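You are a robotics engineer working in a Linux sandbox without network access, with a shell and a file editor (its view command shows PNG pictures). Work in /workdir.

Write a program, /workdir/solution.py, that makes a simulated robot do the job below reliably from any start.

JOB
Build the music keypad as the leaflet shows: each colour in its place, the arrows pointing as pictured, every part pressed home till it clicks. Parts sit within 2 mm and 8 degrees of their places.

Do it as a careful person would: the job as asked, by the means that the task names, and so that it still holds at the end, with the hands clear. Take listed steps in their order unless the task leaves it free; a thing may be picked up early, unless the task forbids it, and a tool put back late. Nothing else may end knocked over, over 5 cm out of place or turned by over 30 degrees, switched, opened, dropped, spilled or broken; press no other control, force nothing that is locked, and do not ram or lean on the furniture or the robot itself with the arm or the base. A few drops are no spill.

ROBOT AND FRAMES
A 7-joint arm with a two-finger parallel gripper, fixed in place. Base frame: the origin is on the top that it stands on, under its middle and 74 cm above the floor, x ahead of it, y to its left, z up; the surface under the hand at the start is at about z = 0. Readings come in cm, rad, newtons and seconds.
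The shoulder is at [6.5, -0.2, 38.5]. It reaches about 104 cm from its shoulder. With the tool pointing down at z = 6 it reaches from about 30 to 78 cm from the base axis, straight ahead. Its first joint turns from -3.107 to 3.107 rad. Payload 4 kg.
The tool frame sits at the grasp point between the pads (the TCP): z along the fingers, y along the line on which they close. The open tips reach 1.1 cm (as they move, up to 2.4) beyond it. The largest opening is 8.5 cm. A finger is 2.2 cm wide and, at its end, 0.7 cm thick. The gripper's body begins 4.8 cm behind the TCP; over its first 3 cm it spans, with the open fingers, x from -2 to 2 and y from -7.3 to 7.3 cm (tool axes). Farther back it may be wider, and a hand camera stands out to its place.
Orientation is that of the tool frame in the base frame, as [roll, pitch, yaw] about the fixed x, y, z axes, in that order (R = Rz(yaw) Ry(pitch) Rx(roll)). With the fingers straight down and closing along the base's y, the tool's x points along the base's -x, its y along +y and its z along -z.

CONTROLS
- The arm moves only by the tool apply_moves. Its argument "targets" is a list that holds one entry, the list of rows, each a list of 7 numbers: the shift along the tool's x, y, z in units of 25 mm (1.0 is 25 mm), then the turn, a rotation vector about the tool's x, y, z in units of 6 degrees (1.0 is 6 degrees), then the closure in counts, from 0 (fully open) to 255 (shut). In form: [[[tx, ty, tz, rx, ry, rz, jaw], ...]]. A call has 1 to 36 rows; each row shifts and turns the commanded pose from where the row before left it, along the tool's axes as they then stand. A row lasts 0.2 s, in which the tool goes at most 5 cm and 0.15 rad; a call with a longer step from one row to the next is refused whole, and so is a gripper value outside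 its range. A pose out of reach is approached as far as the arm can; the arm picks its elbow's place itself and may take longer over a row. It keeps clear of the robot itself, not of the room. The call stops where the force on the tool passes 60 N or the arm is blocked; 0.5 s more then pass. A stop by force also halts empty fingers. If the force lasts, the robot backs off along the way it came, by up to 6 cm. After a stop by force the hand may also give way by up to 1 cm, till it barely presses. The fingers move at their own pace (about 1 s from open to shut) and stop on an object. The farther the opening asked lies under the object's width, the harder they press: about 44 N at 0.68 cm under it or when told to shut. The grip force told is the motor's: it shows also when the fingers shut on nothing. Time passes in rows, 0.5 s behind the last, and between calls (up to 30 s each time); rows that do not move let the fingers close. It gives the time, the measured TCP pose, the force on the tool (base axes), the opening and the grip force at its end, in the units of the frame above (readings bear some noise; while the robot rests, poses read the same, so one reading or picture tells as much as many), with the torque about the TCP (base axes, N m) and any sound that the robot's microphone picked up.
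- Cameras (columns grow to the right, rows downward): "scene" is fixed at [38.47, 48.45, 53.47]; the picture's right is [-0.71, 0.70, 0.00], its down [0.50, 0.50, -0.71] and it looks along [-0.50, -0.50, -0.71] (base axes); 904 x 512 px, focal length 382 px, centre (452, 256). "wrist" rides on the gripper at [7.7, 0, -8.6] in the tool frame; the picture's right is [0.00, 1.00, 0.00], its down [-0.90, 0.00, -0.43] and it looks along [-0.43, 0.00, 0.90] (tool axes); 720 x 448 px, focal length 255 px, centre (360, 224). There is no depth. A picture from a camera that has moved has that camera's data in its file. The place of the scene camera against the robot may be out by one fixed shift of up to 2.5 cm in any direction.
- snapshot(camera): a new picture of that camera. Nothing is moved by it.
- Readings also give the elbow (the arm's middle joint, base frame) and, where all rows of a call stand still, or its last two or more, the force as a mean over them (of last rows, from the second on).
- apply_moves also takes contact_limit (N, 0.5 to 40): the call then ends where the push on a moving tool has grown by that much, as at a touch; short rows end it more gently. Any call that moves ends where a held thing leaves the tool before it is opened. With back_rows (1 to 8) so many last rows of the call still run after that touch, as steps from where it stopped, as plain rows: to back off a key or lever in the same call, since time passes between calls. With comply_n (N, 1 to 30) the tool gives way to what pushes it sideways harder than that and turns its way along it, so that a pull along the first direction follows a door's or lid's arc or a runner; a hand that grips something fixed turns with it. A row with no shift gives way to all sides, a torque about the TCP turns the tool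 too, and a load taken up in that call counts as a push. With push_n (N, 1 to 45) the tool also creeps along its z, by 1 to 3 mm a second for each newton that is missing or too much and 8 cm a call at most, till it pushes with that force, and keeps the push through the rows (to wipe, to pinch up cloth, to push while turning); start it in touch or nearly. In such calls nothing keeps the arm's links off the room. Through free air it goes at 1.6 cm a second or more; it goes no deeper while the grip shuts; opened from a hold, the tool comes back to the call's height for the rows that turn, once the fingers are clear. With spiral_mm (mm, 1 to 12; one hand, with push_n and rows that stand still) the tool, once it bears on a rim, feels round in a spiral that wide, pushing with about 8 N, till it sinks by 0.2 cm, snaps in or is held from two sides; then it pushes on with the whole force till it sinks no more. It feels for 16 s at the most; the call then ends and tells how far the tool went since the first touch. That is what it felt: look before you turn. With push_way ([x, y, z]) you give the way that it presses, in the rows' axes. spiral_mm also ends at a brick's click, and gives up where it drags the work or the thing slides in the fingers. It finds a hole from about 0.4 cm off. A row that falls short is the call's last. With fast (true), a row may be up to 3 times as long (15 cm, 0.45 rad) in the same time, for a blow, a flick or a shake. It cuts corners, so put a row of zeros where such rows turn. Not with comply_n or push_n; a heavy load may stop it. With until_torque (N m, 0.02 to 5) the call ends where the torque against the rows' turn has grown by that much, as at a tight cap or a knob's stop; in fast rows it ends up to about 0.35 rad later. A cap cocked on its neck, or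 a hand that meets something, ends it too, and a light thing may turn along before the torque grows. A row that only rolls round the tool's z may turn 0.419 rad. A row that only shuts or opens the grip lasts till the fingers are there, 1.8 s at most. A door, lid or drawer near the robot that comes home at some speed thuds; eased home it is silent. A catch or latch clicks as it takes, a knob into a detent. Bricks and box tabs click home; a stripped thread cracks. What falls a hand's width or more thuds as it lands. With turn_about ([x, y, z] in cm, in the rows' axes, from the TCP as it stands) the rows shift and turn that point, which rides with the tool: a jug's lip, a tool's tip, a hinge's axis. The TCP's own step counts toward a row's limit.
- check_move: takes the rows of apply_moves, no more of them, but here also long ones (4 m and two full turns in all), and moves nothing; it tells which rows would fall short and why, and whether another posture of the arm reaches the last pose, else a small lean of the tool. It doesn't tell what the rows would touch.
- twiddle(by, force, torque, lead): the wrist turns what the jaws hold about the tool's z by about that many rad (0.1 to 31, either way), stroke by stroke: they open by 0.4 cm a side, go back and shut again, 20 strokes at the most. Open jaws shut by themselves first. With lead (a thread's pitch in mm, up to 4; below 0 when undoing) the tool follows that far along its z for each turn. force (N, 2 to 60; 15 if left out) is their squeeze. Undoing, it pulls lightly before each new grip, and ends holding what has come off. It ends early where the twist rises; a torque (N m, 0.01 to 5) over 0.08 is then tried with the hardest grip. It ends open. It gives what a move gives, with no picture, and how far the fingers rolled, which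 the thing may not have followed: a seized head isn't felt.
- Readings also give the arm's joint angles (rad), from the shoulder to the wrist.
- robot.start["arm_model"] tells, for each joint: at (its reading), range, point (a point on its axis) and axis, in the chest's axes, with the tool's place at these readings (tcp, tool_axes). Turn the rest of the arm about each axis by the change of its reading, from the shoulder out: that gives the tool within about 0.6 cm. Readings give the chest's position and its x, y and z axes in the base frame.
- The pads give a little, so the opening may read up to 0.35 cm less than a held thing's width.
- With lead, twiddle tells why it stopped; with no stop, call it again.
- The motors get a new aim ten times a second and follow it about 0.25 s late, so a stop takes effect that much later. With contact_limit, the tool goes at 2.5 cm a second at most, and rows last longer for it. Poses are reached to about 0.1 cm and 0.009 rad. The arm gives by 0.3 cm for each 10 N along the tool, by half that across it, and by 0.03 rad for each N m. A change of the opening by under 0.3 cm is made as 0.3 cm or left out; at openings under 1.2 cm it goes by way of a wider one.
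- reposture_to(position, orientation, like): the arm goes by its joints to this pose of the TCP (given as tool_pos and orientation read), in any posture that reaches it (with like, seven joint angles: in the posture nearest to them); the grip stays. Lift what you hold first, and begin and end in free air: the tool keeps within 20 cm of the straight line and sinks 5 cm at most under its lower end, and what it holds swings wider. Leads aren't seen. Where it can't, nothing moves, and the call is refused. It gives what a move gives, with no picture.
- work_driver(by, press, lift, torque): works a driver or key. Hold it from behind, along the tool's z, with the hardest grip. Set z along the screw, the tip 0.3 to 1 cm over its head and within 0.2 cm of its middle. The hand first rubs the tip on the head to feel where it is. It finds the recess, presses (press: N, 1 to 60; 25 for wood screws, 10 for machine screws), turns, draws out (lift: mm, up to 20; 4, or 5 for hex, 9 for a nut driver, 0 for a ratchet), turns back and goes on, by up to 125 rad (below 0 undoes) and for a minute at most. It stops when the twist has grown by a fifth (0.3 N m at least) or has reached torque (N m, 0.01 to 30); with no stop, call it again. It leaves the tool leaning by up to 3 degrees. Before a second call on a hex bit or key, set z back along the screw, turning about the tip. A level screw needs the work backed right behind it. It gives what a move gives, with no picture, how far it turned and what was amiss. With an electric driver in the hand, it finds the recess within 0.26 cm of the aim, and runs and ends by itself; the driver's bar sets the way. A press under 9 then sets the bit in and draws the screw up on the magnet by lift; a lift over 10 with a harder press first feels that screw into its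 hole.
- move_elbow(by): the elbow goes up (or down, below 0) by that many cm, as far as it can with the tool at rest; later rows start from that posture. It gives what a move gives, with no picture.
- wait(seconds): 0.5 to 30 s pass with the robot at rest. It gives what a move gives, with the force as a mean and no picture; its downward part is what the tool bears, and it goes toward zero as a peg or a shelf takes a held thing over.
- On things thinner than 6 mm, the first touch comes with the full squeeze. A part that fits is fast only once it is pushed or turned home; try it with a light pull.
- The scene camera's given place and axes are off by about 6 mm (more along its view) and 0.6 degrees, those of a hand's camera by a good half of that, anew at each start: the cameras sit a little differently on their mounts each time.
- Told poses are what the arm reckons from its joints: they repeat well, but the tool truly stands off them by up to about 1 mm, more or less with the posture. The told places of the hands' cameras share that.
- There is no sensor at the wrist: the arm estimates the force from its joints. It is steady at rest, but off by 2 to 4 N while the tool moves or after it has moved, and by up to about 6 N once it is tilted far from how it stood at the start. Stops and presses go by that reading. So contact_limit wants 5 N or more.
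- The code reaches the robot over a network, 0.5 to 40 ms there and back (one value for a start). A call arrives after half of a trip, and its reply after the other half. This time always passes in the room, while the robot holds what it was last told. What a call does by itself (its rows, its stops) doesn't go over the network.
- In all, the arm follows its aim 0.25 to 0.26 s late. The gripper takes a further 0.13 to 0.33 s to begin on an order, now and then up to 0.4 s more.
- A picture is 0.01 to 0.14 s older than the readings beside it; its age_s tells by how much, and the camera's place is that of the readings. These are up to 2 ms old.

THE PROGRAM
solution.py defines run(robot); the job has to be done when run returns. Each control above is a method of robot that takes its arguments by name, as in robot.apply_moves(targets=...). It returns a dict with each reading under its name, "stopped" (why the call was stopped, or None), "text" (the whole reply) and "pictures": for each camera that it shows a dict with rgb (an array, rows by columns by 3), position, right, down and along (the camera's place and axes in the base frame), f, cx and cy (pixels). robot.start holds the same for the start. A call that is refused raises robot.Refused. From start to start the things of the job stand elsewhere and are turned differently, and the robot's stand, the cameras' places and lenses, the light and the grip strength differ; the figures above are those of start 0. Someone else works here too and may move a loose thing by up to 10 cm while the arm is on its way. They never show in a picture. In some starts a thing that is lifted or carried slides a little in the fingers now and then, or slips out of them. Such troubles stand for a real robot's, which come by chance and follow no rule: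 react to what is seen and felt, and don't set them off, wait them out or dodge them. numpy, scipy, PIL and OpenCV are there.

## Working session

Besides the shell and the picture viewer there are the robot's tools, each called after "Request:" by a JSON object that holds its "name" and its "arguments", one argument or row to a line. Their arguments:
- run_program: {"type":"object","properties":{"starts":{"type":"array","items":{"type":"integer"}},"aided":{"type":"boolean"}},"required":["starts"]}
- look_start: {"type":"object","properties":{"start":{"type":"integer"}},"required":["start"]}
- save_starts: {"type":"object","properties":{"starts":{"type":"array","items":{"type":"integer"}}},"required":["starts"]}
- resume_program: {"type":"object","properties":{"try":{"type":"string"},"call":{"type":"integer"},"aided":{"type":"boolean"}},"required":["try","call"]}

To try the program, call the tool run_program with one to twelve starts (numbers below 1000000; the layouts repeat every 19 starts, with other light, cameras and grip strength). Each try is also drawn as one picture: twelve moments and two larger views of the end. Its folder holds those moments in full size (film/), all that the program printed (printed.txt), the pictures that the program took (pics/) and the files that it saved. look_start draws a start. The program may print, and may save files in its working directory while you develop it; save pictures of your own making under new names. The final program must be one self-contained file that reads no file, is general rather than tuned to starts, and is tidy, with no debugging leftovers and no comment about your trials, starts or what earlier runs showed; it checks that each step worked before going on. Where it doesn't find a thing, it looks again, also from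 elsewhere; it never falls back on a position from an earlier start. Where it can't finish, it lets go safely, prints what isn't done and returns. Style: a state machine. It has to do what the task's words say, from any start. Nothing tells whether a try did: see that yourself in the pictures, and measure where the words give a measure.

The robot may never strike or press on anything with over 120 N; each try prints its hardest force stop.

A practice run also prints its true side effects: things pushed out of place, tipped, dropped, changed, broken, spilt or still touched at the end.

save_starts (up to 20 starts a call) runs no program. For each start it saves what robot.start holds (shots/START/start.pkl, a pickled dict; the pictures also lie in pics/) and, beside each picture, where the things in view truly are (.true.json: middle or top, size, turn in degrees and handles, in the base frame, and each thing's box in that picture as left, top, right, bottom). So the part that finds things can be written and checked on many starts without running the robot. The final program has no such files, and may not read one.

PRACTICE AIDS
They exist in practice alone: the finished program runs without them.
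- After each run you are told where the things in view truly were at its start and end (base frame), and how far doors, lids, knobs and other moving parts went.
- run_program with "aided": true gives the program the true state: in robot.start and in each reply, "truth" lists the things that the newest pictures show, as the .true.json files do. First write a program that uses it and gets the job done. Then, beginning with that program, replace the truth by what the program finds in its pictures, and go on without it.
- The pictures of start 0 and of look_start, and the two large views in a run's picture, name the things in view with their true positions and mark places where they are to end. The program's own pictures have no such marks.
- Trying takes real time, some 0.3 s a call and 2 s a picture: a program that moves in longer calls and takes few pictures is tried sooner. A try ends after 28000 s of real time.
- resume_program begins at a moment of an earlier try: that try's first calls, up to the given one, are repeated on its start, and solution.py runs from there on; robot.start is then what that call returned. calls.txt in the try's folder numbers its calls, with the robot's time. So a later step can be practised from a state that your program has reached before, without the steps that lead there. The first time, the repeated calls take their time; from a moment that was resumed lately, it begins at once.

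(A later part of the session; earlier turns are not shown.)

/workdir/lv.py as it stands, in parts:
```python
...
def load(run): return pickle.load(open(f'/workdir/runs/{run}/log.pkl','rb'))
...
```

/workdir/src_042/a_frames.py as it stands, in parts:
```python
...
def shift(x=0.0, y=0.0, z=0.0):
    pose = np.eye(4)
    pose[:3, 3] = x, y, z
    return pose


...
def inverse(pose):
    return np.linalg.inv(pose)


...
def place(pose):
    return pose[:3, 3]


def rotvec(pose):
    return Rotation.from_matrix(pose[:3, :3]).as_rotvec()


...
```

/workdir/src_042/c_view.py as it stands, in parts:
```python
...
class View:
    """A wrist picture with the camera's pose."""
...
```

```bash
cd /workdir && cat src/i_job.py; grep -n "\.tool\b" src/*.py
```

```text
# ------------------------------------------------------------------------- the state machine

SURVEY_HEIGHT, SURVEY_RADIUS = 35.0, 36.0   # above the leaflet and short of the wall
# Looks at the case for calibration: roll, how far ahead of the fingers it lies, distance.
CALIBRATION_LOOKS = ((2, 6, 7), (2, 1, 12), (0.7, 7, 8), (-0.7, 2, 7), (-2, 7, 13), (-2, 2, 7))
FULL_PRESS = 50.0                           # newtons
SURE = 0.45                                 # from this match on, a pose is believed
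MAX_TROUBLES = 24                           # for each part
DEGENERATE = (ValueError, ArithmeticError, cv2.error)   # from a view that allows no fit


class Job(Bench):
    """Each state is a method that returns the next state; any trouble leads to recover.

    survey -> find_case -> calibrate -> next_part
    next_part -> seek -> choose -> grasp -> carry -> insert -> verify [-> press] -> next_part
    grasp -> leave_case -> carry        (with a part that lay on the case)
    carry -> set_down -> seek           (to right a part or to turn it)
    next_part -> inspect                (when all parts are home)
    """

    def __init__(self, robot):
        super().__init__(robot)
        self.plan = None
        self.views = []                 # the close views of the part
        self.vague = False              # the part's pose is known only roughly
        self.loose = False              # the part did not go home under the fingers
        self.troubles = self.misses = self.slides = self.inspections = 0

    def run(self):
        state = self.survey
        while state:
            try:
                state = state()
            except (Trouble, self.robot.Refused, *DEGENERATE) as trouble:
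                print(f'{state.__name__}: {trouble}')
                self.troubles += 1
                state = None if state == self.give_up else self.recover
            if state and self.troubles > MAX_TROUBLES + 2 * self.arm.holding():
                state = self.give_up
        missing = [part.name for part in self.parts if not part.home]
        print('Not fitted: ' + ', '.join(missing) if missing else 'The keypad is built.')

    def survey(self):
        """Looks over the table from high up, for the leaflet and the loose things."""
        def overview(toward, roll):
            arm.travel(from_polar([toward, SURVEY_RADIUS, SURVEY_HEIGHT, roll, 0, 0]), self.room)
            self.overviews.append(self.picture())

        arm, self.overviews, self.wood = self.arm, [], None
        toward, radius = to_polar(arm.pose)[:2]
        side = 1 if arm.reply['joint angles'][6] > 0 else -1
        inward = (SURVEY_RADIUS - radius) * np.array([np.cos(toward), np.sin(toward)])
        arm.set_jaws(0)
        arm.straight(shift(z=SURVEY_HEIGHT - arm.pose[2, 3]) @ arm.aim, 4)
        arm.straight(shift(*inward) @ arm.aim, 4)
        arm.unfold([toward, SURVEY_RADIUS, SURVEY_HEIGHT, 1.9 * side, 0, 0])
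        for roll in (1.9 * side, 0, -1.9 * side):
            overview(toward, roll)
        self.wood = table_colour(self.overviews)
        for view in self.overviews:
            view.sort_colours(self.wood)
        votes, leaflet = find_leaflet(self.overviews)
        for enough, elsewhere in ((28, 0.0), (24, 1.0), (22, -1.0)):
            if votes > enough:
                break
            toward = np.clip(bearing(place(leaflet)), -1.6, 1.6) if votes > 6 else elsewhere
            overview(toward, -1.6 * side)
            overview(toward, 1.6 * side)
            side = -side
            votes, leaflet = find_leaflet(self.overviews)
        if votes < 15:
            self.troubles += 5
            raise Trouble('the leaflet is not in sight')
        self.set_room(leaflet, WIDE_MARGIN)
        for way in (-side, side):
            with contextlib.suppress(Trouble):
                overview(bearing(apply(leaflet, WORK_MIDDLE)) + 0.3 * way, 1.6 * way)
        for view in self.overviews:
            self.note_spots(view)
        self.places = table_places(leaflet, self.overviews)
        return self.find_case

    def find_case(self):
        self.troubles += 1
        self.relocate_case()
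        del self.overviews[:-2]
        if not self.calibrated:
            return self.calibrate
        return self.next_part if self.held is None else self.carry

    def calibrate(self):
        """Finds the camera's true place on the hand, by looking at the case from all round."""
        side = 1 if to_polar(self.arm.aim)[3] > 0 else -1
        views, poses = [], []
        for roll, ahead, distance in CALIBRATION_LOOKS:
            middle = apply(self.case, CASE_TOP * UP)
            view = self.look_at(middle, ahead, (distance, distance + 4, distance + 9), side * roll)
            pose = self.case_in(view)
            if pose is not None:
                self.case = pose
                views.append(view)
                poses.append(pose)
        if len(views) < 4:
            raise Trouble('the case was lost from sight')
        mount, case, errors = solve_mount(views, poses)
        if max(errors) > 0.15:
            raise Trouble('the views of the case do not agree')
        self.mount, self.case, self.calibrated = mount, case, True
        for view in self.overviews:
            view.set_mount(mount)
        self.measure_leaflet(views + self.overviews)
        self.overviews.clear()
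        return self.next_part

    def next_part(self):
        part = next((part for part in self.parts if not part.home), None)
        if part is not self.part:
            self.part, self.failed, self.loose = part, [], False
            self.troubles = self.moves = self.slides = 0
            self.arm.clicked = False
        return self.seek if part else self.inspect

    def seek(self):
        """Goes through the spots of the part's colour, and looks around if none of them is it."""
        def promise(spot):
            if near is None:
                return spot.score - 0.3 * self.on_case(spot.point)
            return spot.score - 0.04 * norm(spot.point - near)

        def untried(least):
            return [spot for spot in self.spots if spot.colour == part.colour and spot.score > least
                    and all(norm(spot.point - point) > 1.5 for point in tried)]

        part = self.part
        near = None if part.pose is None else place(part.pose)
        search, tried, best = None, [], (0, None, [])
        for looks in itertools.count():
            least = 0.6 if looks < 2 and near is None else 0.08 if looks else 0.3
            while best[0] < SURE and untried(least):
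                tried.append(max(untried(least), key=promise).point)
                best = max(best, self.measure(tried[-1]), key=lambda found: found[0])
            search = search or self.look_around(tried[0] if tried else near)
            if best[0] >= SURE or next(search, None) is None:
                break
        if best[0] < 0.25:
            self.troubles += 4
            raise Trouble(f'the {part.name} is not in sight')
        self.vague, part.pose, self.views = best[0] < SURE, best[1], best[2]
        return self.choose

    def choose(self):
        """Plans to fit the part at once or, where that cannot be done, to set it down better."""
        part = self.part
        raised = part.lowest(part.pose) > 0.35
        if self.on_case(place(part.pose), 3) and not any(
                self.track_case(view, [(part.shape, part.pose)]) for view in self.views):
            self.relocate_case()
        if self.in_seat(part, part.pose) and not (self.loose or self.vague):
            part.home = part.clicked
            return self.next_part if part.home else self.press
        if raised and part.clicked:
            self.relocate_case()
            raise Trouble(f'the {part.name} has clicked but is not seen in its seat')
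        if apply(inverse(self.leaflet), place(part.pose))[1] > FOOT - 4:
            self.measure_leaflet(self.views)
        planner, spot = self.planner(), self.free_spot()
        self.plan = None
        if not self.vague:
            cost, self.plan = planner.fitting(part, part.pose, self.case)
            if raised or self.plan is None or (cost > 4.5 and not self.moves):
                self.plan = planner.moving(part, part.pose, self.case, spot) or self.plan
        self.plan = self.plan or planner.clearing(part, part.pose, spot)
        return self.grasp

    def grasp(self):
        """Takes the part after a last look at it, and checks the opening before and after."""
        arm, part, plan = self.arm, self.part, self.plan
        arm.set_jaws(plan.opening)
        self.go(backed_off(plan.pick(part.pose)))
        view = self.look()
        if not plan.rough:
            pose = settle(part, part.pose, [*self.views, view], self.keypad())
            if support(part.shape, pose, view, self.keypad()) < max(0.3, 0.4 - self.troubles / 50):
                if self.troubles % 2:   # every other time, from another side
                    self.failed.append(plan.pick(part.pose))
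                raise Trouble(f'the {part.name} is no longer where it was')
            part.pose = pose
        pick = plan.pick(part.pose)
        off_case = (self.on_case(place(part.pose), 0.5)
                    and self.track_case(view, [(part.shape, part.pose)]))
        self.failed.append(pick)        # till it has worked
        arm.straight(pick @ shift(z=-2.2))
        if not arm.straight(pick, 0.5, contact_limit=TOUCH + 1) and apart(arm.pose, pick)[0] > 0.2:
            raise Trouble('the fingers met something')
        arm.move_jaws(0)
        give = 0.06 if part.kind is SWITCH else 0.25
        least = part.kind.width - give if plan.release is None else 0.7
        if not least < arm.width < plan.opening - 0.3:
            self.let_go()
            raise Trouble(f'the {part.name} was not gripped well')
        self.failed.pop()
        self.held, self.hold_width = inverse(arm.pose) @ part.pose @ plan.turned, arm.width
        if not plan.rough:              # the pads square and centre the part
            self.held[:3, :3], self.held[1, 3] = inverse(plan.grip)[:3, :3], 0
        self.spots = self.neighbours()
        self.misses, self.loose, part.clicked, arm.clicked = 0, False, False, False
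        free = shift(z=1) @ arm.aim
        arm.follow([free, *line(free, backed_off(free), 2.0)])
        self.check_hold()
        return self.leave_case if off_case else self.carry

    def leave_case(self):
        """Checks that the case has not come along with a part that was taken off it."""
        part, view = self.part, self.look()
        stayed = self.track_case(view, [(part.shape, view.tool @ self.held)])
        if stayed or self.case_in(view) is not None:
            return self.carry
        self.failed.append(self.plan.pick(part.pose))
        self.touch_down(self.plan.pick(part.pose), 0, TOUCH + 5)
        self.let_go()
        self.spots.append(Spot(part.colour, apply(part.pose, part.middle()), 1.0))
        raise Trouble(f'the case came along with the {part.name}')

    def carry(self):
        """Carries the held part to where it is to be fitted or set down."""
        if self.plan.release is not None:
            self.go(hovering(self.plan.release))
            return self.set_down
        self.go(hovering(self.part.seat(self.case) @ inverse(self.held)))
        return self.insert

    def insert(self):
        """Measures the case once more, and pushes the held part into its seat."""
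        def height():
            return arm.pose[2, 3] - goal[2, 3]

        arm, part = self.arm, self.part
        self.check_hold()
        view = self.look()
        if not self.track_case(view, [(part.shape, view.tool @ self.held)]):
            return self.find_case
        if self.has_slid(view):
            self.slides += 1
            if self.slides % 3:         # every third time the touch decides
                raise Trouble(f'the {part.name} slid in the fingers')
        goal = part.seat(self.case) @ inverse(self.held)
        arm.straight(shift(z=part.kind.entry + 0.4) @ goal, 1.0)
        self.check_hold()
        self.touch_down(goal, 0.6)
        self.check_hold()
        if not arm.clicked and height() > part.kind.entered:
            arm.feel_round()
        if height() < 0.7:
            arm.bear_down(14 if part.kind is SWITCH else 24)
        if arm.clicked or -0.4 < height() < part.kind.entered + 0.07 * self.misses:
            part.pose = part.seat(self.case)
            self.let_go()
            return self.verify
        self.misses += 1
        arm.unload()
        self.lift()
        if self.misses > 1:
            raise Trouble(f'the {part.name} does not go in')
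        return self.insert

    def verify(self):
        """Checks in a picture that the part is in its seat, the right way round."""
        part = self.part
        part.clicked |= self.arm.clicked
        self.arm.move_jaws(3.0)
        view = self.look()
        if not self.track_case(view, [(part.shape, part.seat(self.case))]):
            return self.find_case
        if not self.seen_in_seat(part, view):
            raise Trouble(f'the {part.name} is not seen in its seat')
        part.home = part.clicked
        return self.next_part if part.home else self.press

    def press(self):
        """Presses a part that is in its seat home with the shut fingers, till it clicks."""
        def cost(pose):
            turning = apart(pose, arm.aim)[1]
            return planner.effort(pose, hovering(pose)) + 6 * lean(pose) + 0.3 * turning

        arm, part, planner = self.arm, self.part, self.planner()
        top = part.seat(self.case) @ shift(z=2 * part.middle()[2] - part.kind.grip)
        goal = min((top @ grip for grip in fitting_grips(part.kind)), key=cost)
        arm.set_jaws(0)
        self.go(hovering(goal))
        arm.move_jaws(0)
        arm.straight(shift(z=0.7) @ goal, 1.0)
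        self.touch_down(goal, 0.8)
        arm.bear_down(FULL_PRESS)
        height = arm.pose[2, 3] - goal[2, 3]
        arm.unload()
        self.lift()
        if not arm.clicked:
            self.misses += 1
            self.loose = height > 0.2 or self.misses > 1
            raise Trouble(f'the {part.name} did not click')
        return self.verify

    def set_down(self):
        """Sets the held part down on the table, to take it anew."""
        arm, part, release = self.arm, self.part, self.plan.release
        arm.straight(shift(z=1.2) @ release)
        self.check_hold()
        self.touch_down(release, 0.8)
        part.pose = arm.pose @ self.held
        self.let_go()
        self.spots.append(Spot(part.colour, apply(part.pose, part.middle()), 1.0))
        self.moves += 1
        if self.moves > 8:
            raise Trouble(f'the {part.name} is still not ready to be fitted')
        return self.seek

    def recover(self):
        """Draws back after a step that did not work, and finds where to go on."""
        arm, part = self.arm, self.part
        arm.reset_aim()
        if not self.places:
            return self.survey
        if self.held is None and arm.pose[2, 3] < TRAVEL_HEIGHT - 0.3:
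            arm.straight(backed_off(arm.aim))
        self.lift()
        if self.held is not None:
            if arm.holding():
                return self.put_aside
            part.pose, self.held = arm.pose @ self.held, None
            part.clicked = arm.clicked
            self.spots = [spot for spot in self.spots if spot.colour != part.colour]
        return self.next_part if self.calibrated else self.find_case

    def put_aside(self):
        """Plans to set the held part down as it is."""
        self.plan.release = self.planner().putting(
            self.part, inverse(self.held), self.arm.pose @ self.held, self.free_spot())
        return self.carry

    def inspect(self):
        """Looks over the finished keypad; a part that two views miss is sought again."""
        doubted = [part for part in self.parts if part.kind is not SWITCH]
        for roll in (0.8, -0.8):
            view = self.look_at(apply(self.case, CASE_TOP * UP), 4, (9, 13, 18), roll)
            if not self.track_case(view, []):
                self.relocate_case()
                raise Trouble('the keypad was not where it had been')
            doubted = [part for part in doubted if not self.seen_in_seat(part, view)]
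            if not doubted:
                return None
        self.inspections += 1
        for part in doubted:
            part.home = False
        return self.next_part if self.inspections < 3 else None

    def give_up(self):
        """Lowers what is still held till it touches, lets go and lifts the hand clear."""
        arm = self.arm
        arm.reset_aim()
        if self.held is not None and arm.holding():
            self.touch_down(shift(z=-self.part.lowest(arm.aim @ self.held)) @ arm.aim, 0.5)
            self.let_go()
        self.lift()
        return None


def run(robot):
    Job(robot).run()
src/c_view.py:39:        self.tool = self.told @ inverse(TOLD_MOUNT)
src/c_view.py:84:            hand |= self.outline(apply(self.tool, solid))
src/dev_run.py:48:        log('  inhand', r, place(inverse(view.tool) @ L['pose']) - place(self.held), LAST['support'][-1], 'w', self.hold_width, self.arm.width, 'true', self.terr(view.tool @ self.held, view.tool), t and t['tilt'])
src/h_bench.py:144:            in_hand = view.project(place(view.tool @ self.held))
src/h_bench.py:309:        expected = view.tool @ self.held
src/h_bench.py:311:                   axes=view.tool[:3, :3])
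src/i_job.py:218:        stayed = self.track_case(view, [(part.shape, view.tool @ self.held)])
src/i_job.py:243:        if not self.track_case(view, [(part.shape, view.tool @ self.held)]):
```

```bash
cd /workdir && cat src/dev_run.py lv.py; cat src/f_parts.py
```

```text
import pickle, time, traceback
class Spy:
    def __init__(s, robot):
        s.r = robot; s.truth = {}; s.Refused = robot.Refused; s.start = robot.start; s.n = 0; s.pics = []; s.maxf = 0; s.upd(robot.start)
    def upd(s, r):
        for t in (r.get('truth') or []): s.truth[t['name'].replace('key ', '').replace('volume ', '')] = t
    def __getattr__(s, k):
        def call(**kw):
            s.n += 1
            if s.n > 1300: raise RuntimeError('too many calls')
            r = getattr(s.r, k)(**kw); s.upd(r)
            if 'spiral_mm' in kw: log('     SPIRAL', r['t'], r['tool_pos'], r['contact_force'], r['stopped'], '|', ' '.join(l for l in r['text'].splitlines() if ':' not in l[:18] or 'heard' in l))
            if k == 'snapshot':
                s.last = dict(r['pictures'][kw['camera']]); s.last['rgb'] = cv2.imencode('.jpg', s.last['rgb'], [cv2.IMWRITE_JPEG_QUALITY, 99, cv2.IMWRITE_JPEG_SAMPLING_FACTOR, cv2.IMWRITE_JPEG_SAMPLING_FACTOR_444])[1]
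                if 'heard' in r['text']: log('     snapshot heard', r['text'][-80:])
                return r
            if 'contact_force' in r: s.maxf = max(s.maxf, norm(np.array(r['contact_force'])))
            if k != 'move_elbow' and (r.get('stopped') or 'heard' in r['text'] or 'reach' in r['text'] or (k == 'apply_moves' and norm(np.array(r['contact_force'])) > 6)):
                st = r.get('stopped') or ''
                log('     #%d' % s.n, r.get('tool_pos'), r.get('contact_force'), r.get('grip_width'), 'touch' if 'changed by as much' in st else st[:90], *[l for l in r['text'].splitlines() if 'heard' in l or 'reach' in l])
            return r
        return call
LOG = open('log.txt', 'w')
np.set_printoptions(suppress=True, linewidth=200, precision=2)
def log(*a):
    print(*[round(float(x), 2) if isinstance(x, (float, np.floating)) else x for x in a], file=LOG, flush=True)
SUM = []
import sys
LAST = {'support': []}
_support = support
def support(*a, **k):
    r = _support(*a, **k); LAST['support'] = LAST['support'][-3:] + [r]; return r
def peek(f, *a):
    got = []
    def tr(frame, ev, arg):
        got.append(frame); sys.setprofile(None)
    sys.setprofile(tr); r = f(*a)
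    return r, got[0].f_locals
class Dev(Job):
    def picture(self):
        v = Job.picture(self); sp = self.robot
        sp.pics.append(dict(pic=sp.last, n=sp.n, state=self.state, part=self.part and self.part.name, held=self.held, case=self.case, pose=self.part and self.part.pose, mount=self.mount, wood=self.wood, width=v.width, truth=dict(sp.truth), home=[p.name for p in self.parts if p.home], leaflet=self.leaflet))
        return v
    def has_slid(self, view):
        r, L = peek(Job.has_slid, self, view); t = self.robot.truth.get(self.part.name)
        log('  inhand', r, place(inverse(view.tool) @ L['pose']) - place(self.held), LAST['support'][-1], 'w', self.hold_width, self.arm.width, 'true', self.terr(view.tool @ self.held, view.tool), t and t['tilt'])
        return r
    def measure(self, point):
        r = Job.measure(self, point); log('  measure', point, r[0], len(r[2]), r[1] is not None and np.degrees(tilt(r[1]))); return r
    def measure_leaflet(self, views):
        old = self.leaflet; Job.measure_leaflet(self, views); t = self.robot.truth.get('keypad leaflet')
        E = t and inverse(flat_pose(*t['centre'][:2], np.radians(t['yaw']))) @ self.leaflet
        log('  leaflet', old is not self.leaflet, t and apply(E, place(SHEET)) - place(SHEET), t and np.degrees(heading(E)))
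    def track_case(self, view, nearer):
        r = Job.track_case(self, view, nearer); self.cs = np.array(LAST['support'][-2:])
        if not r: log('  lost case', self.cs)
        return r
    def seen_in_seat(self, part, view):
        r, L = peek(Job.seen_in_seat, self, part, view); log('  share', part.name, r, np.array(L['shares']), place(inverse(part.seat(self.case)) @ L['pose']), 'case', self.cs, place(self.case)); return r
    def terr(self, pose, tool):
        t = self.robot.truth.get(self.part.name)
        if not t: return ''
        return tool[:3, :3].T @ (apply(pose, self.part.middle()) - t['centre'])
    def restore(self):
        L = pickle.load(open(f'/workdir/runs/{RESUME[0]}/log.pkl', 'rb')); now = [e for e in L if e['n'] > RESUME[1]][0]
        self.mount, self.wood, self.leaflet, self.case, self.calibrated = now['mount'], now['wood'], now['leaflet'], now['case'], True
        self.set_room(self.leaflet, WIDE_MARGIN); cal = []
        for p in self.parts: p.home = p.clicked = p.name in now['home']
        for e in L:
            if e['n'] <= RESUME[1] and e['held'] is None:
                p = dict(e['pic']); p['rgb'] = cv2.imdecode(p['rgb'], 1); v = View(p, e['width']); v.set_mount(self.mount); v.mask_hand(6); v.sort_colours(self.wood)
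                if e['state'] == 'survey': self.overviews.append(v)
                if e['state'] == 'calibrate': cal.append(v)
                self.note_spots(v)
        self.places = table_places(self.leaflet, self.overviews); del self.overviews[:-2]
        self.set_room(fit_leaflet(self.leaflet, cal + self.overviews), SNUG_MARGIN)
        self.next_part(); self.part.pose = now['pose']; self.spots = [s for s in self.spots if s.colour != self.part.colour]
        self.arm.set_jaws(self.arm.width); self.robot.n = RESUME[1]
        return self.next_part
def sp_t(self):
    t = self.robot.truth.get(self.part.name); return t and (t['centre'], t['tilt'])
def wrapstate(name):
    f = getattr(Job, name)
    def g(self):
        if name == 'survey' and RESUME: return self.restore()
        self.state = name; log(name, '#%d' % self.robot.n, self.part and self.part.name, 't', self.arm.reply['t'])
        try:
            r = HOOK[name](self) if name in HOOK else None
            if r: return r
            r, L = peek(f, self)
        except (Trouble, self.robot.Refused) as e: log('  TROUBLE', e, np.array(LAST['support'][-1:]), self.part and sp_t(self)); SUM.append(f'{name}:{e}'); raise
        except DEGENERATE: log(traceback.format_exc()); print('DEGENERATE'); raise
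        if name == 'survey': log('  votes', L['votes'], len(self.overviews), place(self.leaflet), np.degrees(heading(self.leaflet)), self.wood)
        if name == 'calibrate': log('  mount', place(self.mount), np.round(L['errors'], 2), place(self.case))
        if name == 'seek': log('  sure', L['best'][0], place(self.part.pose), 'tilt', np.degrees(tilt(self.part.pose)), self.terr(self.part.pose, np.eye(4)), sp_t(self))
        if name == 'choose' and r == self.grasp: log('  pick', to_polar(self.plan.pick(self.part.pose)), 'to', to_polar(self.plan.release if self.plan.release is not None else self.part.seat(self.case) @ self.plan.grip), 'FIT' if self.plan.release is None else 'ROUGH' if self.plan.rough else 'MOVE', self.plan.opening)
        if name == 'grasp': log('  w', self.hold_width, 'held', place(self.held), 'sure', LAST['support'][-1])
        if name == 'insert' and r != self.find_case:
            log('   case', self.cs, 'goal', place(L['goal']), '->', r.__name__)
            if r != self.verify: SUM.append(f'{self.part.name}>{r.__name__}')
        if name == 'press': log('  height', L['height'])
        if name == 'set_down': SUM.append(f'{self.part.name} set down')
        return r
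    g.__name__ = name; setattr(Dev, name, g)
HOOK = {}; RESUME = None
for n in 'survey find_case calibrate seek choose grasp leave_case carry insert press verify set_down recover put_aside inspect give_up'.split(): wrapstate(n)
def run(robot):
    sp = Spy(robot); job = Dev(sp); t = time.process_time()
    try: job.run()
    except Exception: traceback.print_exc(); log(traceback.format_exc())
    import collections; print(dict(collections.Counter(s for s in SUM if ':' not in s)), 'calls', sp.n, 'pics', len(sp.pics), 't', job.arm.reply['t'], 'cpu', round(time.process_time() - t), 'maxf', round(sp.maxf), 'MB', __import__('resource').getrusage(0).ru_maxrss // 1024)
    pickle.dump(sp.pics[:330], open('log.pkl', 'wb'))
import pickle, numpy as np, cv2, glob
import solution as S
np.set_printoptions(suppress=True, precision=2, linewidth=200)
def load(run): return pickle.load(open(f'/workdir/runs/{run}/log.pkl','rb'))
def view(e, mount=None, wood=None, margin=3):
    p = dict(e['pic'])
    if p['rgb'].ndim < 3: p['rgb'] = cv2.imdecode(p['rgb'], 1)
    v = S.View(p, e['width']); v.set_mount(e['mount'] if mount is None else mount); v.mask_hand(margin); v.sort_colours(e['wood'] if wood is None else wood)
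    return v
def tpose(t): return S.flat_pose(*t['centre'][:2], np.radians(t['yaw']))


# --------------------------------------------------------------------------------- the parts

PLAY = [np.array([(-0.245, -0.37), (0.37, 0), (-0.245, 0.37)])]
SKIP = [np.array([(-0.357, -0.33), (0.19, 0), (-0.357, 0.33)]), SQUARE * (0.063, 0.33) + (0.297, 0)]
BACK = [-outline for outline in SKIP]
RECORD = [CIRCLE * 0.325]
FINE = (3, 2, 1.5, 1.2)     # how many pixels away edges are sought, in the rounds of a fit


@dataclass
class Kind:
    """What the parts of one sort have in common."""
    seat: float             # height of its foot when it is home
    entry: float            # how far above that it can first touch the case
    entered: float          # how far above that it is known to have found its way in
    width: float
    grip: float             # height of the finger tips above its foot while it is fitted
    band: tuple             # where the pads hold well: half its length, from and to which height
    faces: int              # ways round in which it can be gripped
    rests: tuple            # tilts at which it can lie, in degrees
    landings: tuple         # tilts at which it may be let go
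    drop: float             # how far above the table it may be let go


SWITCH = Kind(seat=0.9, entry=0.8, entered=0.42, width=1.56, grip=0.56, band=(0.7, 0.82, 0.88),
              faces=4, rests=(0, 34, 77, 112, 138, 180), landings=(0, 34, 77, 112), drop=0.0)
CAP = Kind(seat=2.37, entry=0.35, entered=0.28, width=1.8, grip=0.25, band=(0.7, 0.1, 0.7),
           faces=4, rests=(0, 101, 180), landings=(0, 25, 101), drop=0.25)
KNOB = Kind(seat=1.7, entry=1.1, entered=0.3, width=2.2, grip=0.5, band=(0.1, 0.3, 1.5),
            faces=24, rests=(0, 90, 180), landings=(0, 20, 90), drop=0.25)


@dataclass(eq=False)
class Part:
    name: str
    colour: str
    kind: Kind
    shape: Shape
    x: float                # its place along the case
    turns: int              # ways round in which it may sit
    pose: np.ndarray = None
    clicked: bool = False
    home: bool = False

    def seat(self, case):
        return case @ shift(self.x, 0, self.kind.seat)

    def middle(self):
        return np.array([0, 0, self.shape.corners[:, 2].max() / 2])

    def lowest(self, pose):
        return apply(pose, self.shape.corners)[:, 2].min()


def leaflet_parts():
    """The parts in the leaflet's order; the case's x runs toward the knob."""
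    parts = [Part(f'{colour} switch', colour, SWITCH, switch_shape(), x, 4)
             for colour, x in zip(('blue', 'red', 'yellow', 'green'), SOCKETS)]
    return parts + [Part('teal cap', 'teal', CAP, cap_shape(BACK), SOCKETS[0], 1),
                    Part('white cap', 'grey', CAP, cap_shape(PLAY, PALE), SOCKETS[1], 1),
                    Part('pink cap', 'pink', CAP, cap_shape(RECORD), SOCKETS[2], 4),
                    Part('orange cap', 'orange', CAP, cap_shape(SKIP), SOCKETS[3], 1),
                    Part('knob', 'grey', KNOB, knob_shape(), SHAFT, 24)]


def triangulate(views, pixels):
    """The point that lies nearest to the rays through the pixels."""
    rays = [unit(view.camera[:3, :3] @ np.r_[pixel - view.centre, view.focal])
            for view, pixel in zip(views, pixels)]
    across = [np.eye(3) - np.outer(ray, ray) for ray in rays]
    feet = [matrix @ view.eye for matrix, view in zip(across, views)]
    return np.linalg.solve(sum(across), sum(feet))


class Patch:
    """The square of a view around a point, with each pixel's evidence for each paint."""

    def __init__(self, view, colour, point):
        self.view = view
        self.size = 2 * int(2.0 * view.scale(point))
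        self.play = self.size // 5
        self.corner = np.round(view.project(point)) - self.size // 2
        steps = np.arange(-self.play, self.size + self.play)
        pixels = self.corner + np.dstack(np.meshgrid(steps, steps))
        free = view.sample(view.free, pixels)
        unknown = 1 - view.known
        gloss = np.maximum(view.loose('grey'), ramp(view.light, 0.2, 0.15) * unknown)
        own = np.maximum(view.loose(colour), 0.62 * gloss)
        black = np.max([ramp(-view.light, 0.9, 0.6), view.colour('dark'), view.colour('grey')], 0)
        maps = {OWN: own - (1 - own) * (0.4 + 0.6 * unknown),
                DARK: (black * (1 - 0.7 * view.colour(colour)) - 0.5) * unknown,
                PALE: (0.9 * (1 - view.colour('wood')) - 0.1) * unknown}
        self.evidence = {paint: view.sample(image, pixels) * free for paint, image in maps.items()}
        coloured = view.sample(view.loose(colour), pixels) * free
        self.total = max(coloured.sum(), 1.8 * view.scale(point) ** 2)
        inner = (slice(self.play, self.play + self.size),) * 2
        self.coloured = ndimage.minimum_filter(coloured, 3)[inner] > 0.5
        self.shades = view.sample(view.light, pixels)[inner][self.coloured]

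    def scores(self, shape, pose):
        """How well the shape explains the patch, for each shift within the play."""
        _, paints = shape.draw(pose, self.view, self.corner, self.size)
        return sum(cv2.matchTemplate(evidence, (paints == paint).astype(np.float32), cv2.TM_CCORR)
                   for paint, evidence in self.evidence.items()) / self.total

    def score(self, shape, pose):
        return self.scores(shape, pose)[self.play, self.play]

    def best(self, shape, pose):
        _, score, _, at = cv2.minMaxLoc(self.scores(shape, pose))
        return score, np.array(at) - self.play

    def shading(self, shape, pose):
        """The share of the light and shade on the coloured pixels that the faces account for."""
        if len(self.shades) < 10:
            return 0
        faces = shape.draw(pose, self.view, self.corner, self.size)[0][self.coloured]
        means = np.bincount(faces, self.shades) / np.maximum(np.bincount(faces), 1)
        return means[faces].var() / (self.shades.var() + 0.002)


def icon_match(shape, pose, views):
    """How well the dark print on a cap's top agrees with its icon, from -1 to 1."""
    axis = np.arange(-13, 14) * 0.04
    inked = np.zeros((len(axis), len(axis)), np.uint8)
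    for mark in shape.marks:
        corners = (mark[:, 1::-1] / 0.04 + 13) * 16
        cv2.fillConvexPoly(inked, corners.round().astype(np.int32), 1, shift=4)
    icon = blur(inked.astype(np.float32), 1).ravel()
    face = apply(pose, level_grid(axis, axis, CAP_TOP))
    prints = [-view.sample(view.rgb, view.project(face)).sum(-1).ravel() for view in views]
    return np.mean([unit(dark - dark.mean()) @ unit(icon - icon.mean()) for dark in prints])


def bore_match(pose, views):
    """Above 0 where the views show a bore in the knob's lower end and none in its upper end."""
    votes, weights = 0, 0.2
    for view in views:
        facing = unit(view.eye - place(pose)) @ pose[:3, 2]
        rings = [ring(CIRCLE, radius, KNOB_TOP * (facing > 0)) for radius in (0.15, 0.7)]
        middle, rim = view.sample(view.light, view.project(apply(pose, rings)))
        bore = ramp(np.median(rim) - middle.mean(), 0.25, 0.3)
        weight = ramp(abs(facing), 0.3, 0.4)
        votes, weights = votes + weight * np.sign(facing) * (0.5 - bore), weights + weight
    return votes / weights


def colour_at_seat(part, case, view):
    """How clearly a part's colour shows at its seat, from 0 to 1; glossy faces may lack it."""
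    body = part.shape.solids[-2 if part.kind is SWITCH else -1]
    mask = view.outline(apply(part.seat(case), np.vstack([body.low, body.high])))
    return min(1, 2.5 * (view.colour(part.colour) * mask).sum() / max(1, mask.sum()))


def settle(part, pose, views, others=(), reaches=FINE):
    """Fits a part that lies still; it keeps to its tilt, and to the table if it is near that."""
    lying = 0.1 < tilt(pose) < 3
    low = part.lowest(pose) < 0.35
    if low:
        pose = shift(z=-part.lowest(pose)) @ pose
    yaw = np.arctan2(pose[1, 2], pose[0, 2])
    sway = 0.0 if low else 0.05
    spin = 0.3 if lying or part.kind is not KNOB else 0.0
    slack = (1, 1, 0.05 if low else 1, sway, 0.05 if lying else sway, spin)
    return fit(part.shape, pose, views, slack, reaches, others, turn(z=yaw)[:3, :3])


def sunk(part, pose, case):
    """How deep the part would reach into the table or into the case, the sockets aside."""
    x, y, z = apply(inverse(case) @ pose, part.shape.corners).T
    off_socket = np.maximum(abs(x[:, None] - SOCKETS).min(1), abs(y)) - 0.75
    inside = np.min([CASE_HALF[0] - abs(x), CASE_HALF[1] - abs(y), CASE_TOP - z, 3 * off_socket], 0)
    return max(0, inside.max(), -z.min())


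def guesses(part, patches, point):
    """Rough poses for a part near the point: the likeliest for each way in which it can lie."""
    views = [patch.view for patch in patches]
    for rest in np.radians(part.kind.rests):
        whole = 360 if 0 < rest < np.pi else 360 / part.kind.faces
        poses = [shift(*point) @ turn(z=yaw) @ turn(y=rest) @ shift(*-part.middle())
                 for yaw in np.radians(np.arange(0, whole, 7.5))]
        matches = [[patch.best(part.shape, pose) for patch in patches] for pose in poses]
        scores = np.array([sum(score for score, _ in match) for match in matches])
        for quarter in range(0, len(poses), 12):
            near = (scores.argmax() + quarter + np.arange(-4, 5)) % len(poses)
            best = near[scores[near].argmax()]
            pixels = [view.project(point) + off for view, (_, off) in zip(views, matches[best])]
            pose = shift(*triangulate(views, pixels) - point) @ poses[best]
            for k in range(4 if part.kind is CAP and rest == 0 else 1):
                yield pose @ turn(z=k * np.pi / 2)


def rate(part, pose, patches, keypad):
    """How well a pose agrees with the colours, the edges and the details in the views."""
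    views = [patch.view for patch in patches]
    area = min(1.2, np.mean([patch.score(part.shape, pose) for patch in patches]))
    edges = np.mean([support(part.shape, pose, view, keypad) for view in views])
    if part.kind is SWITCH:
        details = 0.8 * np.mean([patch.shading(part.shape, pose) for patch in patches]) - 0.25
    elif part.kind is KNOB:
        details = bore_match(pose, views) - 0.4
    else:
        details = icon_match(part.shape, pose, views) - 0.6 if tilt(pose) < 0.5 else 0
    return (area + edges + details) / 2 - 0.4 * max(0, sunk(part, pose, keypad[0][1]) - 0.2)


def estimate(part, views, point, keypad):
    """How surely the part lies near the point, whichever way up, and its pose."""
    patches = [Patch(view, part.colour, point) for view in views]
    expected = UP if part.pose is None else part.pose[:3, 2]
    # The knob mirrors its surroundings, so its colour tells its place only roughly.
    searches = [FINE, (8, 5, *FINE)] if part.kind is KNOB else [FINE]
    rated = [(0, None)]
    for guess, reaches in itertools.product(guesses(part, patches, point), searches):
        with contextlib.suppress(Trouble):
            pose = settle(part, guess, views, keypad, reaches)
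            rated.append((rate(part, pose, patches, keypad) + 0.03 * pose[:3, 2] @ expected, pose))
    return max(rated, key=lambda entry: entry[0])
```

```bash
cd /workdir && cat > t25.py <<'E'
import pickle, glob, numpy as np, solution as S
from scipy.spatial.transform import Rotation
np.set_printoptions(suppress=True, precision=3, linewidth=200)
rows=[]
for f in sorted(glob.glob('shots/*/start.pkl'), key=lambda f:int(f.split('/')[1])):
    s=pickle.load(open(f,'rb'))
    P=S.shift(*s['tool_pos']); P[:3,:3]=Rotation.from_euler('xyz',s['orientation']).as_matrix()
    v=S.View(s['pictures']['wrist'],8.5)
    M=S.inverse(P)@v.told
    d=S.place(M)-S.place(S.TOLD_MOUNT); r=S.rotvec(S.inverse(S.TOLD_MOUNT)@M)
    rows.append(np.r_[d,r])
    if np.abs(d).max()>0.06 or np.abs(r).max()>0.004: print(f, d, r)
rows=np.array(rows); print(len(rows), np.median(rows,0), rows.std(0), np.median(abs(rows),0)*1.48)
print(s.keys()); print({k:v for k,v in s['pictures']['wrist'].items() if k!='rgb'})
E
python3 t25.py; ls runs | tail -12; ls runs/047_start229; sed -n 1,30p runs/047_start229/calls.txt
```

```text
shots/22/start.pkl [-0.006 -0.022  0.021] [-0.004  0.    -0.   ]
shots/43/start.pkl [ 0.124 -0.043  0.061] [-0.002 -0.    -0.001]
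shots/102/start.pkl [-0.036 -0.015  0.101] [-0.002 -0.001 -0.   ]
shots/229/start.pkl [0.324 0.033 0.161] [-0.001 -0.001  0.   ]
97 [ 0.004  0.002  0.001 -0.001  0.     0.   ] [0.039 0.015 0.027 0.001 0.001 0.001] [0.021 0.016 0.016 0.002 0.001 0.001]
dict_keys(['stopped', 'text', 't', 'tool_pos', 'orientation', 'contact_force', 'wrist_torque', 'grip_width', 'grip_force', 'joint angles', 'elbow', 'chest position', 'chest axes', 'pictures', 'arm_model'])
{'position': array([39.23,  0.03, 43.5 ]), 'right': array([-0.002,  1.   ,  0.002]), 'down': array([0.903, 0.   , 0.43 ]), 'along': array([ 0.43 ,  0.003, -0.903]), 'f': 255.2, 'cx': 360.0, 'cy': 224.0, 'age_s': 0.044}
043_start51234
043_start734561
043_start998877
044_start225
044_start734561
045_start734561
046_start734561
047_start229
047_start230
047_start235
047_start236
047_start241
calls.txt
film
film.png
log.pkl
log.txt
pics
printed.txt
solution.py
1 1.2 s apply_moves
2 3.3 s apply_moves
3 5.2 s reposture_to
4 6.1 s apply_moves
5 6.2 s snapshot
6 9.7 s apply_moves
7 9.8 s snapshot
8 13.3 s apply_moves
9 13.3 s snapshot
10 15.1 s apply_moves
11 15.1 s snapshot
12 20.5 s apply_moves
13 20.5 s snapshot
14 22.3 s apply_moves
15 22.3 s snapshot
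16 28.7 s apply_moves
17 28.8 s snapshot
18 32.8 s apply_moves
19 32.9 s snapshot
20 34.9 s apply_moves
21 35.0 s snapshot
22 36.5 s apply_moves
23 36.5 s snapshot
24 39.6 s apply_moves
25 39.6 s snapshot
26 42.9 s apply_moves
27 43.0 s snapshot
28 46.0 s apply_moves
29 46.1 s snapshot
30 48.0 s apply_moves
```

```bash
cd /workdir && grep -n "view\.width\|v\.width\|mask_hand\|\.told" src/*.py lv.py; cat src/d_find.py; grep -n "mount\|inhand" runs/047_start229/log.txt | head -40
```

```text
src/c_view.py:36:        self.told = shift(*picture['position'])
src/c_view.py:38:        self.told[:3, :3] = Rotation.from_matrix(axes).as_matrix()
src/c_view.py:39:        self.tool = self.told @ inverse(TOLD_MOUNT)
src/c_view.py:46:        self.camera = self.told @ mount
src/c_view.py:74:    def mask_hand(self, margin):
src/dev_run.py:44:        sp.pics.append(dict(pic=sp.last, n=sp.n, state=self.state, part=self.part and self.part.name, held=self.held, case=self.case, pose=self.part and self.part.pose, mount=self.mount, wood=self.wood, width=v.width, truth=dict(sp.truth), home=[p.name for p in self.parts if p.home], leaflet=self.leaflet))
src/dev_run.py:73:                p = dict(e['pic']); p['rgb'] = cv2.imdecode(p['rgb'], 1); v = View(p, e['width']); v.set_mount(self.mount); v.mask_hand(6); v.sort_colours(self.wood)
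src/h_bench.py:89:        view.mask_hand(3 if self.calibrated else 12)
lv.py:8:    v = S.View(p, e['width']); v.set_mount(e['mount'] if mount is None else mount); v.mask_hand(margin); v.sort_colours(e['wood'] if wood is None else wood)


# ---------------------------------------------------------------------------- finding things

SHEET = shift(y=-9.65) @ turn(x=np.radians(63))     # the printed sheet in the leaflet's frame
SHEET_HALF = (21, 14.85)
WIDE_MARGIN, SNUG_MARGIN = 1.5, 0.2                 # kept from it: on the way, and to take a part
FOOT = -9.4                                         # the y at which the wood is seen to end
SHEET_MARKS = {
    'pink': [(-16.5, 7.3), (-11.3, 12.7)], 'orange': [(-13.5, 6.7), (-15.3, 12.7)],
    'dark': [(-15, 19.5)], 'blue': [(-6.3, 20.6)], 'red': [(-3.7, 20.3)], 'teal': [(13.6, 20.6)],
    'yellow': [(3.7, 20.8)], 'green': [(6.3, 20.4)],
    'grey': [*itertools.product(range(-20, 21, 10), (1, 15)), (10, 6), (-4, 6), (-20, 8), (20, 8)]}
CASE_HALF, CASE_TOP = (6.2, 2.4), 1.7
SOCKETS = -4.1 + 1.905 * np.arange(4)
SHAFT, SHAFT_TOP = 4.4, 2.8
CAP_TOP, KNOB_TOP = 1.05, 1.6


def find_leaflet(views):
    """The votes for the leaflet's likeliest pose, by the colours on its sheet, and that pose."""
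    marks = [(colour, apply(SHEET, (s, t, 0)))
             for colour, spots in SHEET_MARKS.items() for s, t in spots]
    marks += [('wood', np.array([x, y, 0])) for x in (-20, -10, 0, 10, 20) for y in (-11, -16)]
    axis, pad = np.arange(-115.0, 116), 27
    votes = []
    for colour, point in marks:
        alike, seen = [], []
        for view in views:
            pixels = view.project(level_grid(axis, axis, point[2]))
            alike.append(view.sample(view.colour(colour) * view.free, pixels))
            seen.append(view.sample(view.free, pixels))
        if colour in ('grey', 'wood'):
            votes.append((1.3 * sum(alike) - sum(seen)) / np.maximum(sum(seen), 1))
        else:   # a small mark counts if any view shows it
            votes.append(4 * np.max(alike, 0) - np.max(seen, 0))
    best, size = (0, None), len(axis) - 2 * pad
    for yaw in np.radians(np.arange(0, 360, 2)):
        points = apply(turn(z=yaw), [point for _, point in marks])
        corners = (points[:, :2].round() + pad).astype(int)
        total = sum(vote[i:i + size, j:j + size] for vote, (i, j) in zip(votes, corners))
        i, j = np.unravel_index(total.argmax(), total.shape)
        if total[i, j] > best[0]:
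            best = total[i, j], flat_pose(axis[i + pad], axis[j + pad], yaw)
    return best


def fit_leaflet(leaflet, views):
    """The leaflet's pose with its foot where the views show the wood end, or None."""
    xs, ys = np.arange(-19.0, 20), np.arange(-80, 81) * 0.05
    strip = apply(leaflet, level_grid(xs, FOOT + ys, 0))
    steps, seen = 0, 0
    for view in views:
        pixels = view.project(strip)
        shown = ndimage.minimum_filter1d(view.sample(view.free, pixels), 17) > 0.9
        wood = view.sample(view.colour('wood'), pixels)
        steps, seen = steps - 10 * ndimage.gaussian_filter1d(wood, 4, order=1) * shown, seen + shown
    steps = steps / np.maximum(seen, 1)

    def along(foot):
        return steps[np.arange(len(xs)), np.searchsorted(ys + 0.025, foot[0] + foot[1] * xs)]

    feet = itertools.product(ys[abs(ys) < 2.5], np.arange(-35, 36) * 0.002)
    offset, slope = max(feet, key=lambda foot: along(foot).sum())
    if (along((offset, slope)) > 0.5).sum() < 20:
        return None
    return nudged(leaflet, np.r_[offset * leaflet[:3, 1], 0, 0, slope], place(SHEET))


def room_blocks(leaflet, margin):
    """The table, the stand, the leaflet with that margin before it, and the wall behind it."""
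    width, height = np.add(SHEET_HALF, WIDE_MARGIN - margin)
    return [TABLE, *STAND,
            Block(leaflet @ SHEET @ shift(0, SHEET_HALF[1], -3), (width, height, 3), margin),
            Block(leaflet @ shift(y=58), (300, 50, 300), 1.0)]


def on_table(leaflet, point):
    """Whether a point lies on the part of the table that is worked on."""
    x, y, _ = apply(inverse(leaflet), point)
    in_reach = norm(point[:2] - BASE_AXIS) < 99 and abs(bearing(point)) < MAX_BEARING
    under_plate = (abs(point - place(PLATE.pose)) < PLATE.half)[:2].all()
    return -45 < x < 52 and -64 < y < 0 and in_reach and not under_plate


def roughness(point, views):
    """How much light and shade the views show on the table around a point."""
    square = point + level_grid(*[np.linspace(-5.5, 5.5, 45)] * 2, 0)
    spreads = []
    for view in views:
        pixels = view.project(square)
        if view.sample(view.free, pixels).min() > 0.9 and not hidden(point, view.eye, STAND):
            spreads.append(np.ptp(view.sample(view.light, pixels)))
    return np.median(spreads) if spreads else 0.6


def table_places(leaflet, views):
    """Points of the table that are clear of the robot's stand, each with its roughness."""
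    points = apply(leaflet, level_grid(range(-28, 38, 2), range(-50, -17, 2), 0)).reshape(-1, 3)
    return [(point, roughness(point, views)) for point in points
            if min(block.distance(point + 8 * UP) for block in STAND) >= 12]


@dataclass
class Spot:
    """A patch of one colour that is about as large as a part."""
    colour: str
    point: np.ndarray
    score: float
    range: float = 99.0     # from how far it was seen


def find_spots(view, colour):
    """The patches of one colour; a lone one counts with all that is not wood around it."""
    def patches(likeness):
        return cv2.connectedComponentsWithStats((likeness * view.free > 0.5).astype(np.uint8))[1:]

    own = view.loose(colour)
    labels, boxes, centres = patches(own)
    foreign = np.maximum((1 - view.colour('wood')) * (1 - view.known), own)
    things, thing_boxes, thing_centres = patches(foreign)
    spots, taken = [], set()
    for label in np.argsort(-boxes[1:, 4])[:(boxes[1:, 4] >= 8).sum()] + 1:
        box, centre, share = boxes[label], centres[label], 1.0
        scale = view.scale(view.ground(centre, 0.9))
        thing = things[box[1], box[0] + (labels[box[1], box[0]:] == label).argmax()]
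        if thing in taken:
            continue
        if thing_boxes[thing, 4] < 8 * scale ** 2:
            taken.add(thing)
            inside = things == thing
            areas = {name: view.colour(name)[inside].sum() / scale ** 2 for name in HUES}
            areas['grey'] *= 0.2    # gloss makes any colour look grey
            mine, others = areas.pop(colour), max(areas.values())
            share = min(1, mine / max(0.12, 0.6 * others))
            if share == 1 and others < 1.2:
                box, centre = thing_boxes[thing], thing_centres[thing]
        area, length = box[4] / scale ** 2, box[2:4].max() / scale
        if 0.25 < area < 13 and length < 6:
            around = centre + CIRCLE * (0.5 * length + 0.7) * scale
            alone = view.sample(view.colour('wood'), around).mean()
            score = min(1, area / 1.8) * (0.3 + 0.7 * alone) * (0.5 + 0.5 * share)
            spots.append(Spot(colour, view.ground(centre, 0.9), score))
    return spots


def guess_case(view, in_sight):
    """The rough pose of the case, as a slab on bare wood, or None."""
    step = 0.25
    middle = view.ground(np.array([view.centre[0], 0.6 * view.centre[1]]), CASE_TOP)
    reach = min(70, 2 * view.eye[2])
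    axis = np.arange(-reach, reach, step)
    pixels = view.project(level_grid(middle[0] + axis, middle[1] + axis, CASE_TOP))
    solid = view.sample((1 - 2 * view.colour('wood')) * view.free, pixels)
    x, y, _ = level_grid(*[np.arange(-34, 35) * step] * 2, 0).transpose(2, 0, 1)
    best, yaws = np.zeros_like(solid), np.zeros_like(solid)
    for yaw in np.radians(np.arange(0, 180, 6)):
        along, across = x * np.cos(yaw) + y * np.sin(yaw), y * np.cos(yaw) - x * np.sin(yaw)
        out = np.maximum(abs(along) - CASE_HALF[0], abs(across) - CASE_HALF[1])
        slab, border = out < 0, (out > 0.3) & (out < 1.9)
        kernel = (slab / slab.sum() - border / border.sum()) / 2
        match = cv2.filter2D(solid, -1, kernel.astype(np.float32))
        yaws[match > best] = yaw
        best = np.maximum(best, match)
    peaks = np.argwhere((best > 0.55) & (best == ndimage.maximum_filter(best, 21)))
    for i, j in sorted(peaks, key=lambda peak: -best[tuple(peak)]):
        pose = flat_pose(middle[0] + axis[i], middle[1] + axis[j], yaws[i, j])
        if in_sight(view, apply(pose, CASE_TOP * UP)):
            return pose
    return None
6:  mount [ 0.18  0.75 -0.14] [0.01 0.02 0.04 0.03 0.03 0.03] [71.75 16.12  0.  ]
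16:  inhand False [ 0.08  0.01 -0.  ] 0.48 w 1.55 1.55 true [0.33 0.01 0.13] 0
41:  inhand False [ 0.07 -0.    0.  ] 0.47 w 1.55 1.55 true [0.23 0.04 0.23] 3
66:  inhand False [0.08 0.01 0.  ] 0.59 w 1.55 1.55 true [0.27 0.08 0.14] 0
91:  inhand False [-0.02 -0.01 -0.  ] 0.45 w 1.55 1.55 true [ 0.32 -0.01  0.17] 4
115:  inhand False [-0.08  0.05 -0.  ] 0.45 w 1.68 1.68 true [ 0.28 -0.06  0.18] 0
131:  inhand True [-0.11  0.01  0.  ] 0.91 w 1.68 1.52 true [ 0.31  0.04 -0.32] 1
147:  inhand True [ 0.05 -0.03 -0.  ] 0.28 w 1.68 1.68 true [0.28 0.06 0.12] 1
163:  inhand True [ 0.05  0.   -0.  ] 0.28 w 1.68 1.68 true [0.34 0.06 0.13] 0
178:  inhand True [ 0.03 -0.03 -0.  ] 0.31 w 1.68 1.68 true [0.36 0.07 0.12] 0
194:  inhand True [0.   0.01 0.  ] 0.36 w 1.68 1.68 true [0.27 0.01 0.15] 1
210:  inhand True [ 0.03 -0.   -0.  ] 0.27 w 1.68 1.65 true [0.3  0.05 0.15] 0
226:  inhand True [-0.01  0.03  0.  ] 0.34 w 1.68 1.68 true [0.22 0.09 0.04] 0
242:  inhand True [ 0.02 -0.02  0.  ] 0.33 w 1.65 1.65 true [0.31 0.04 0.22] 0
258:  inhand True [-0.    0.01  0.  ] 0.29 w 1.68 1.68 true [ 0.33 -0.01  0.11] 1
273:  inhand True [-0.04  0.    0.  ] 0.25 w 2.15 2.15 true [ 0.33 -0.03  0.15] 0
289:  inhand True [ 0.03 -0.01  0.  ] 0.21 w 2.15 2.15 true [0.33 0.02 0.19] 0
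306:  inhand True [ 0.09 -0.02  0.  ] 0.23 w 2.15 2.15 true [0.31 0.04 0.17] 0
```

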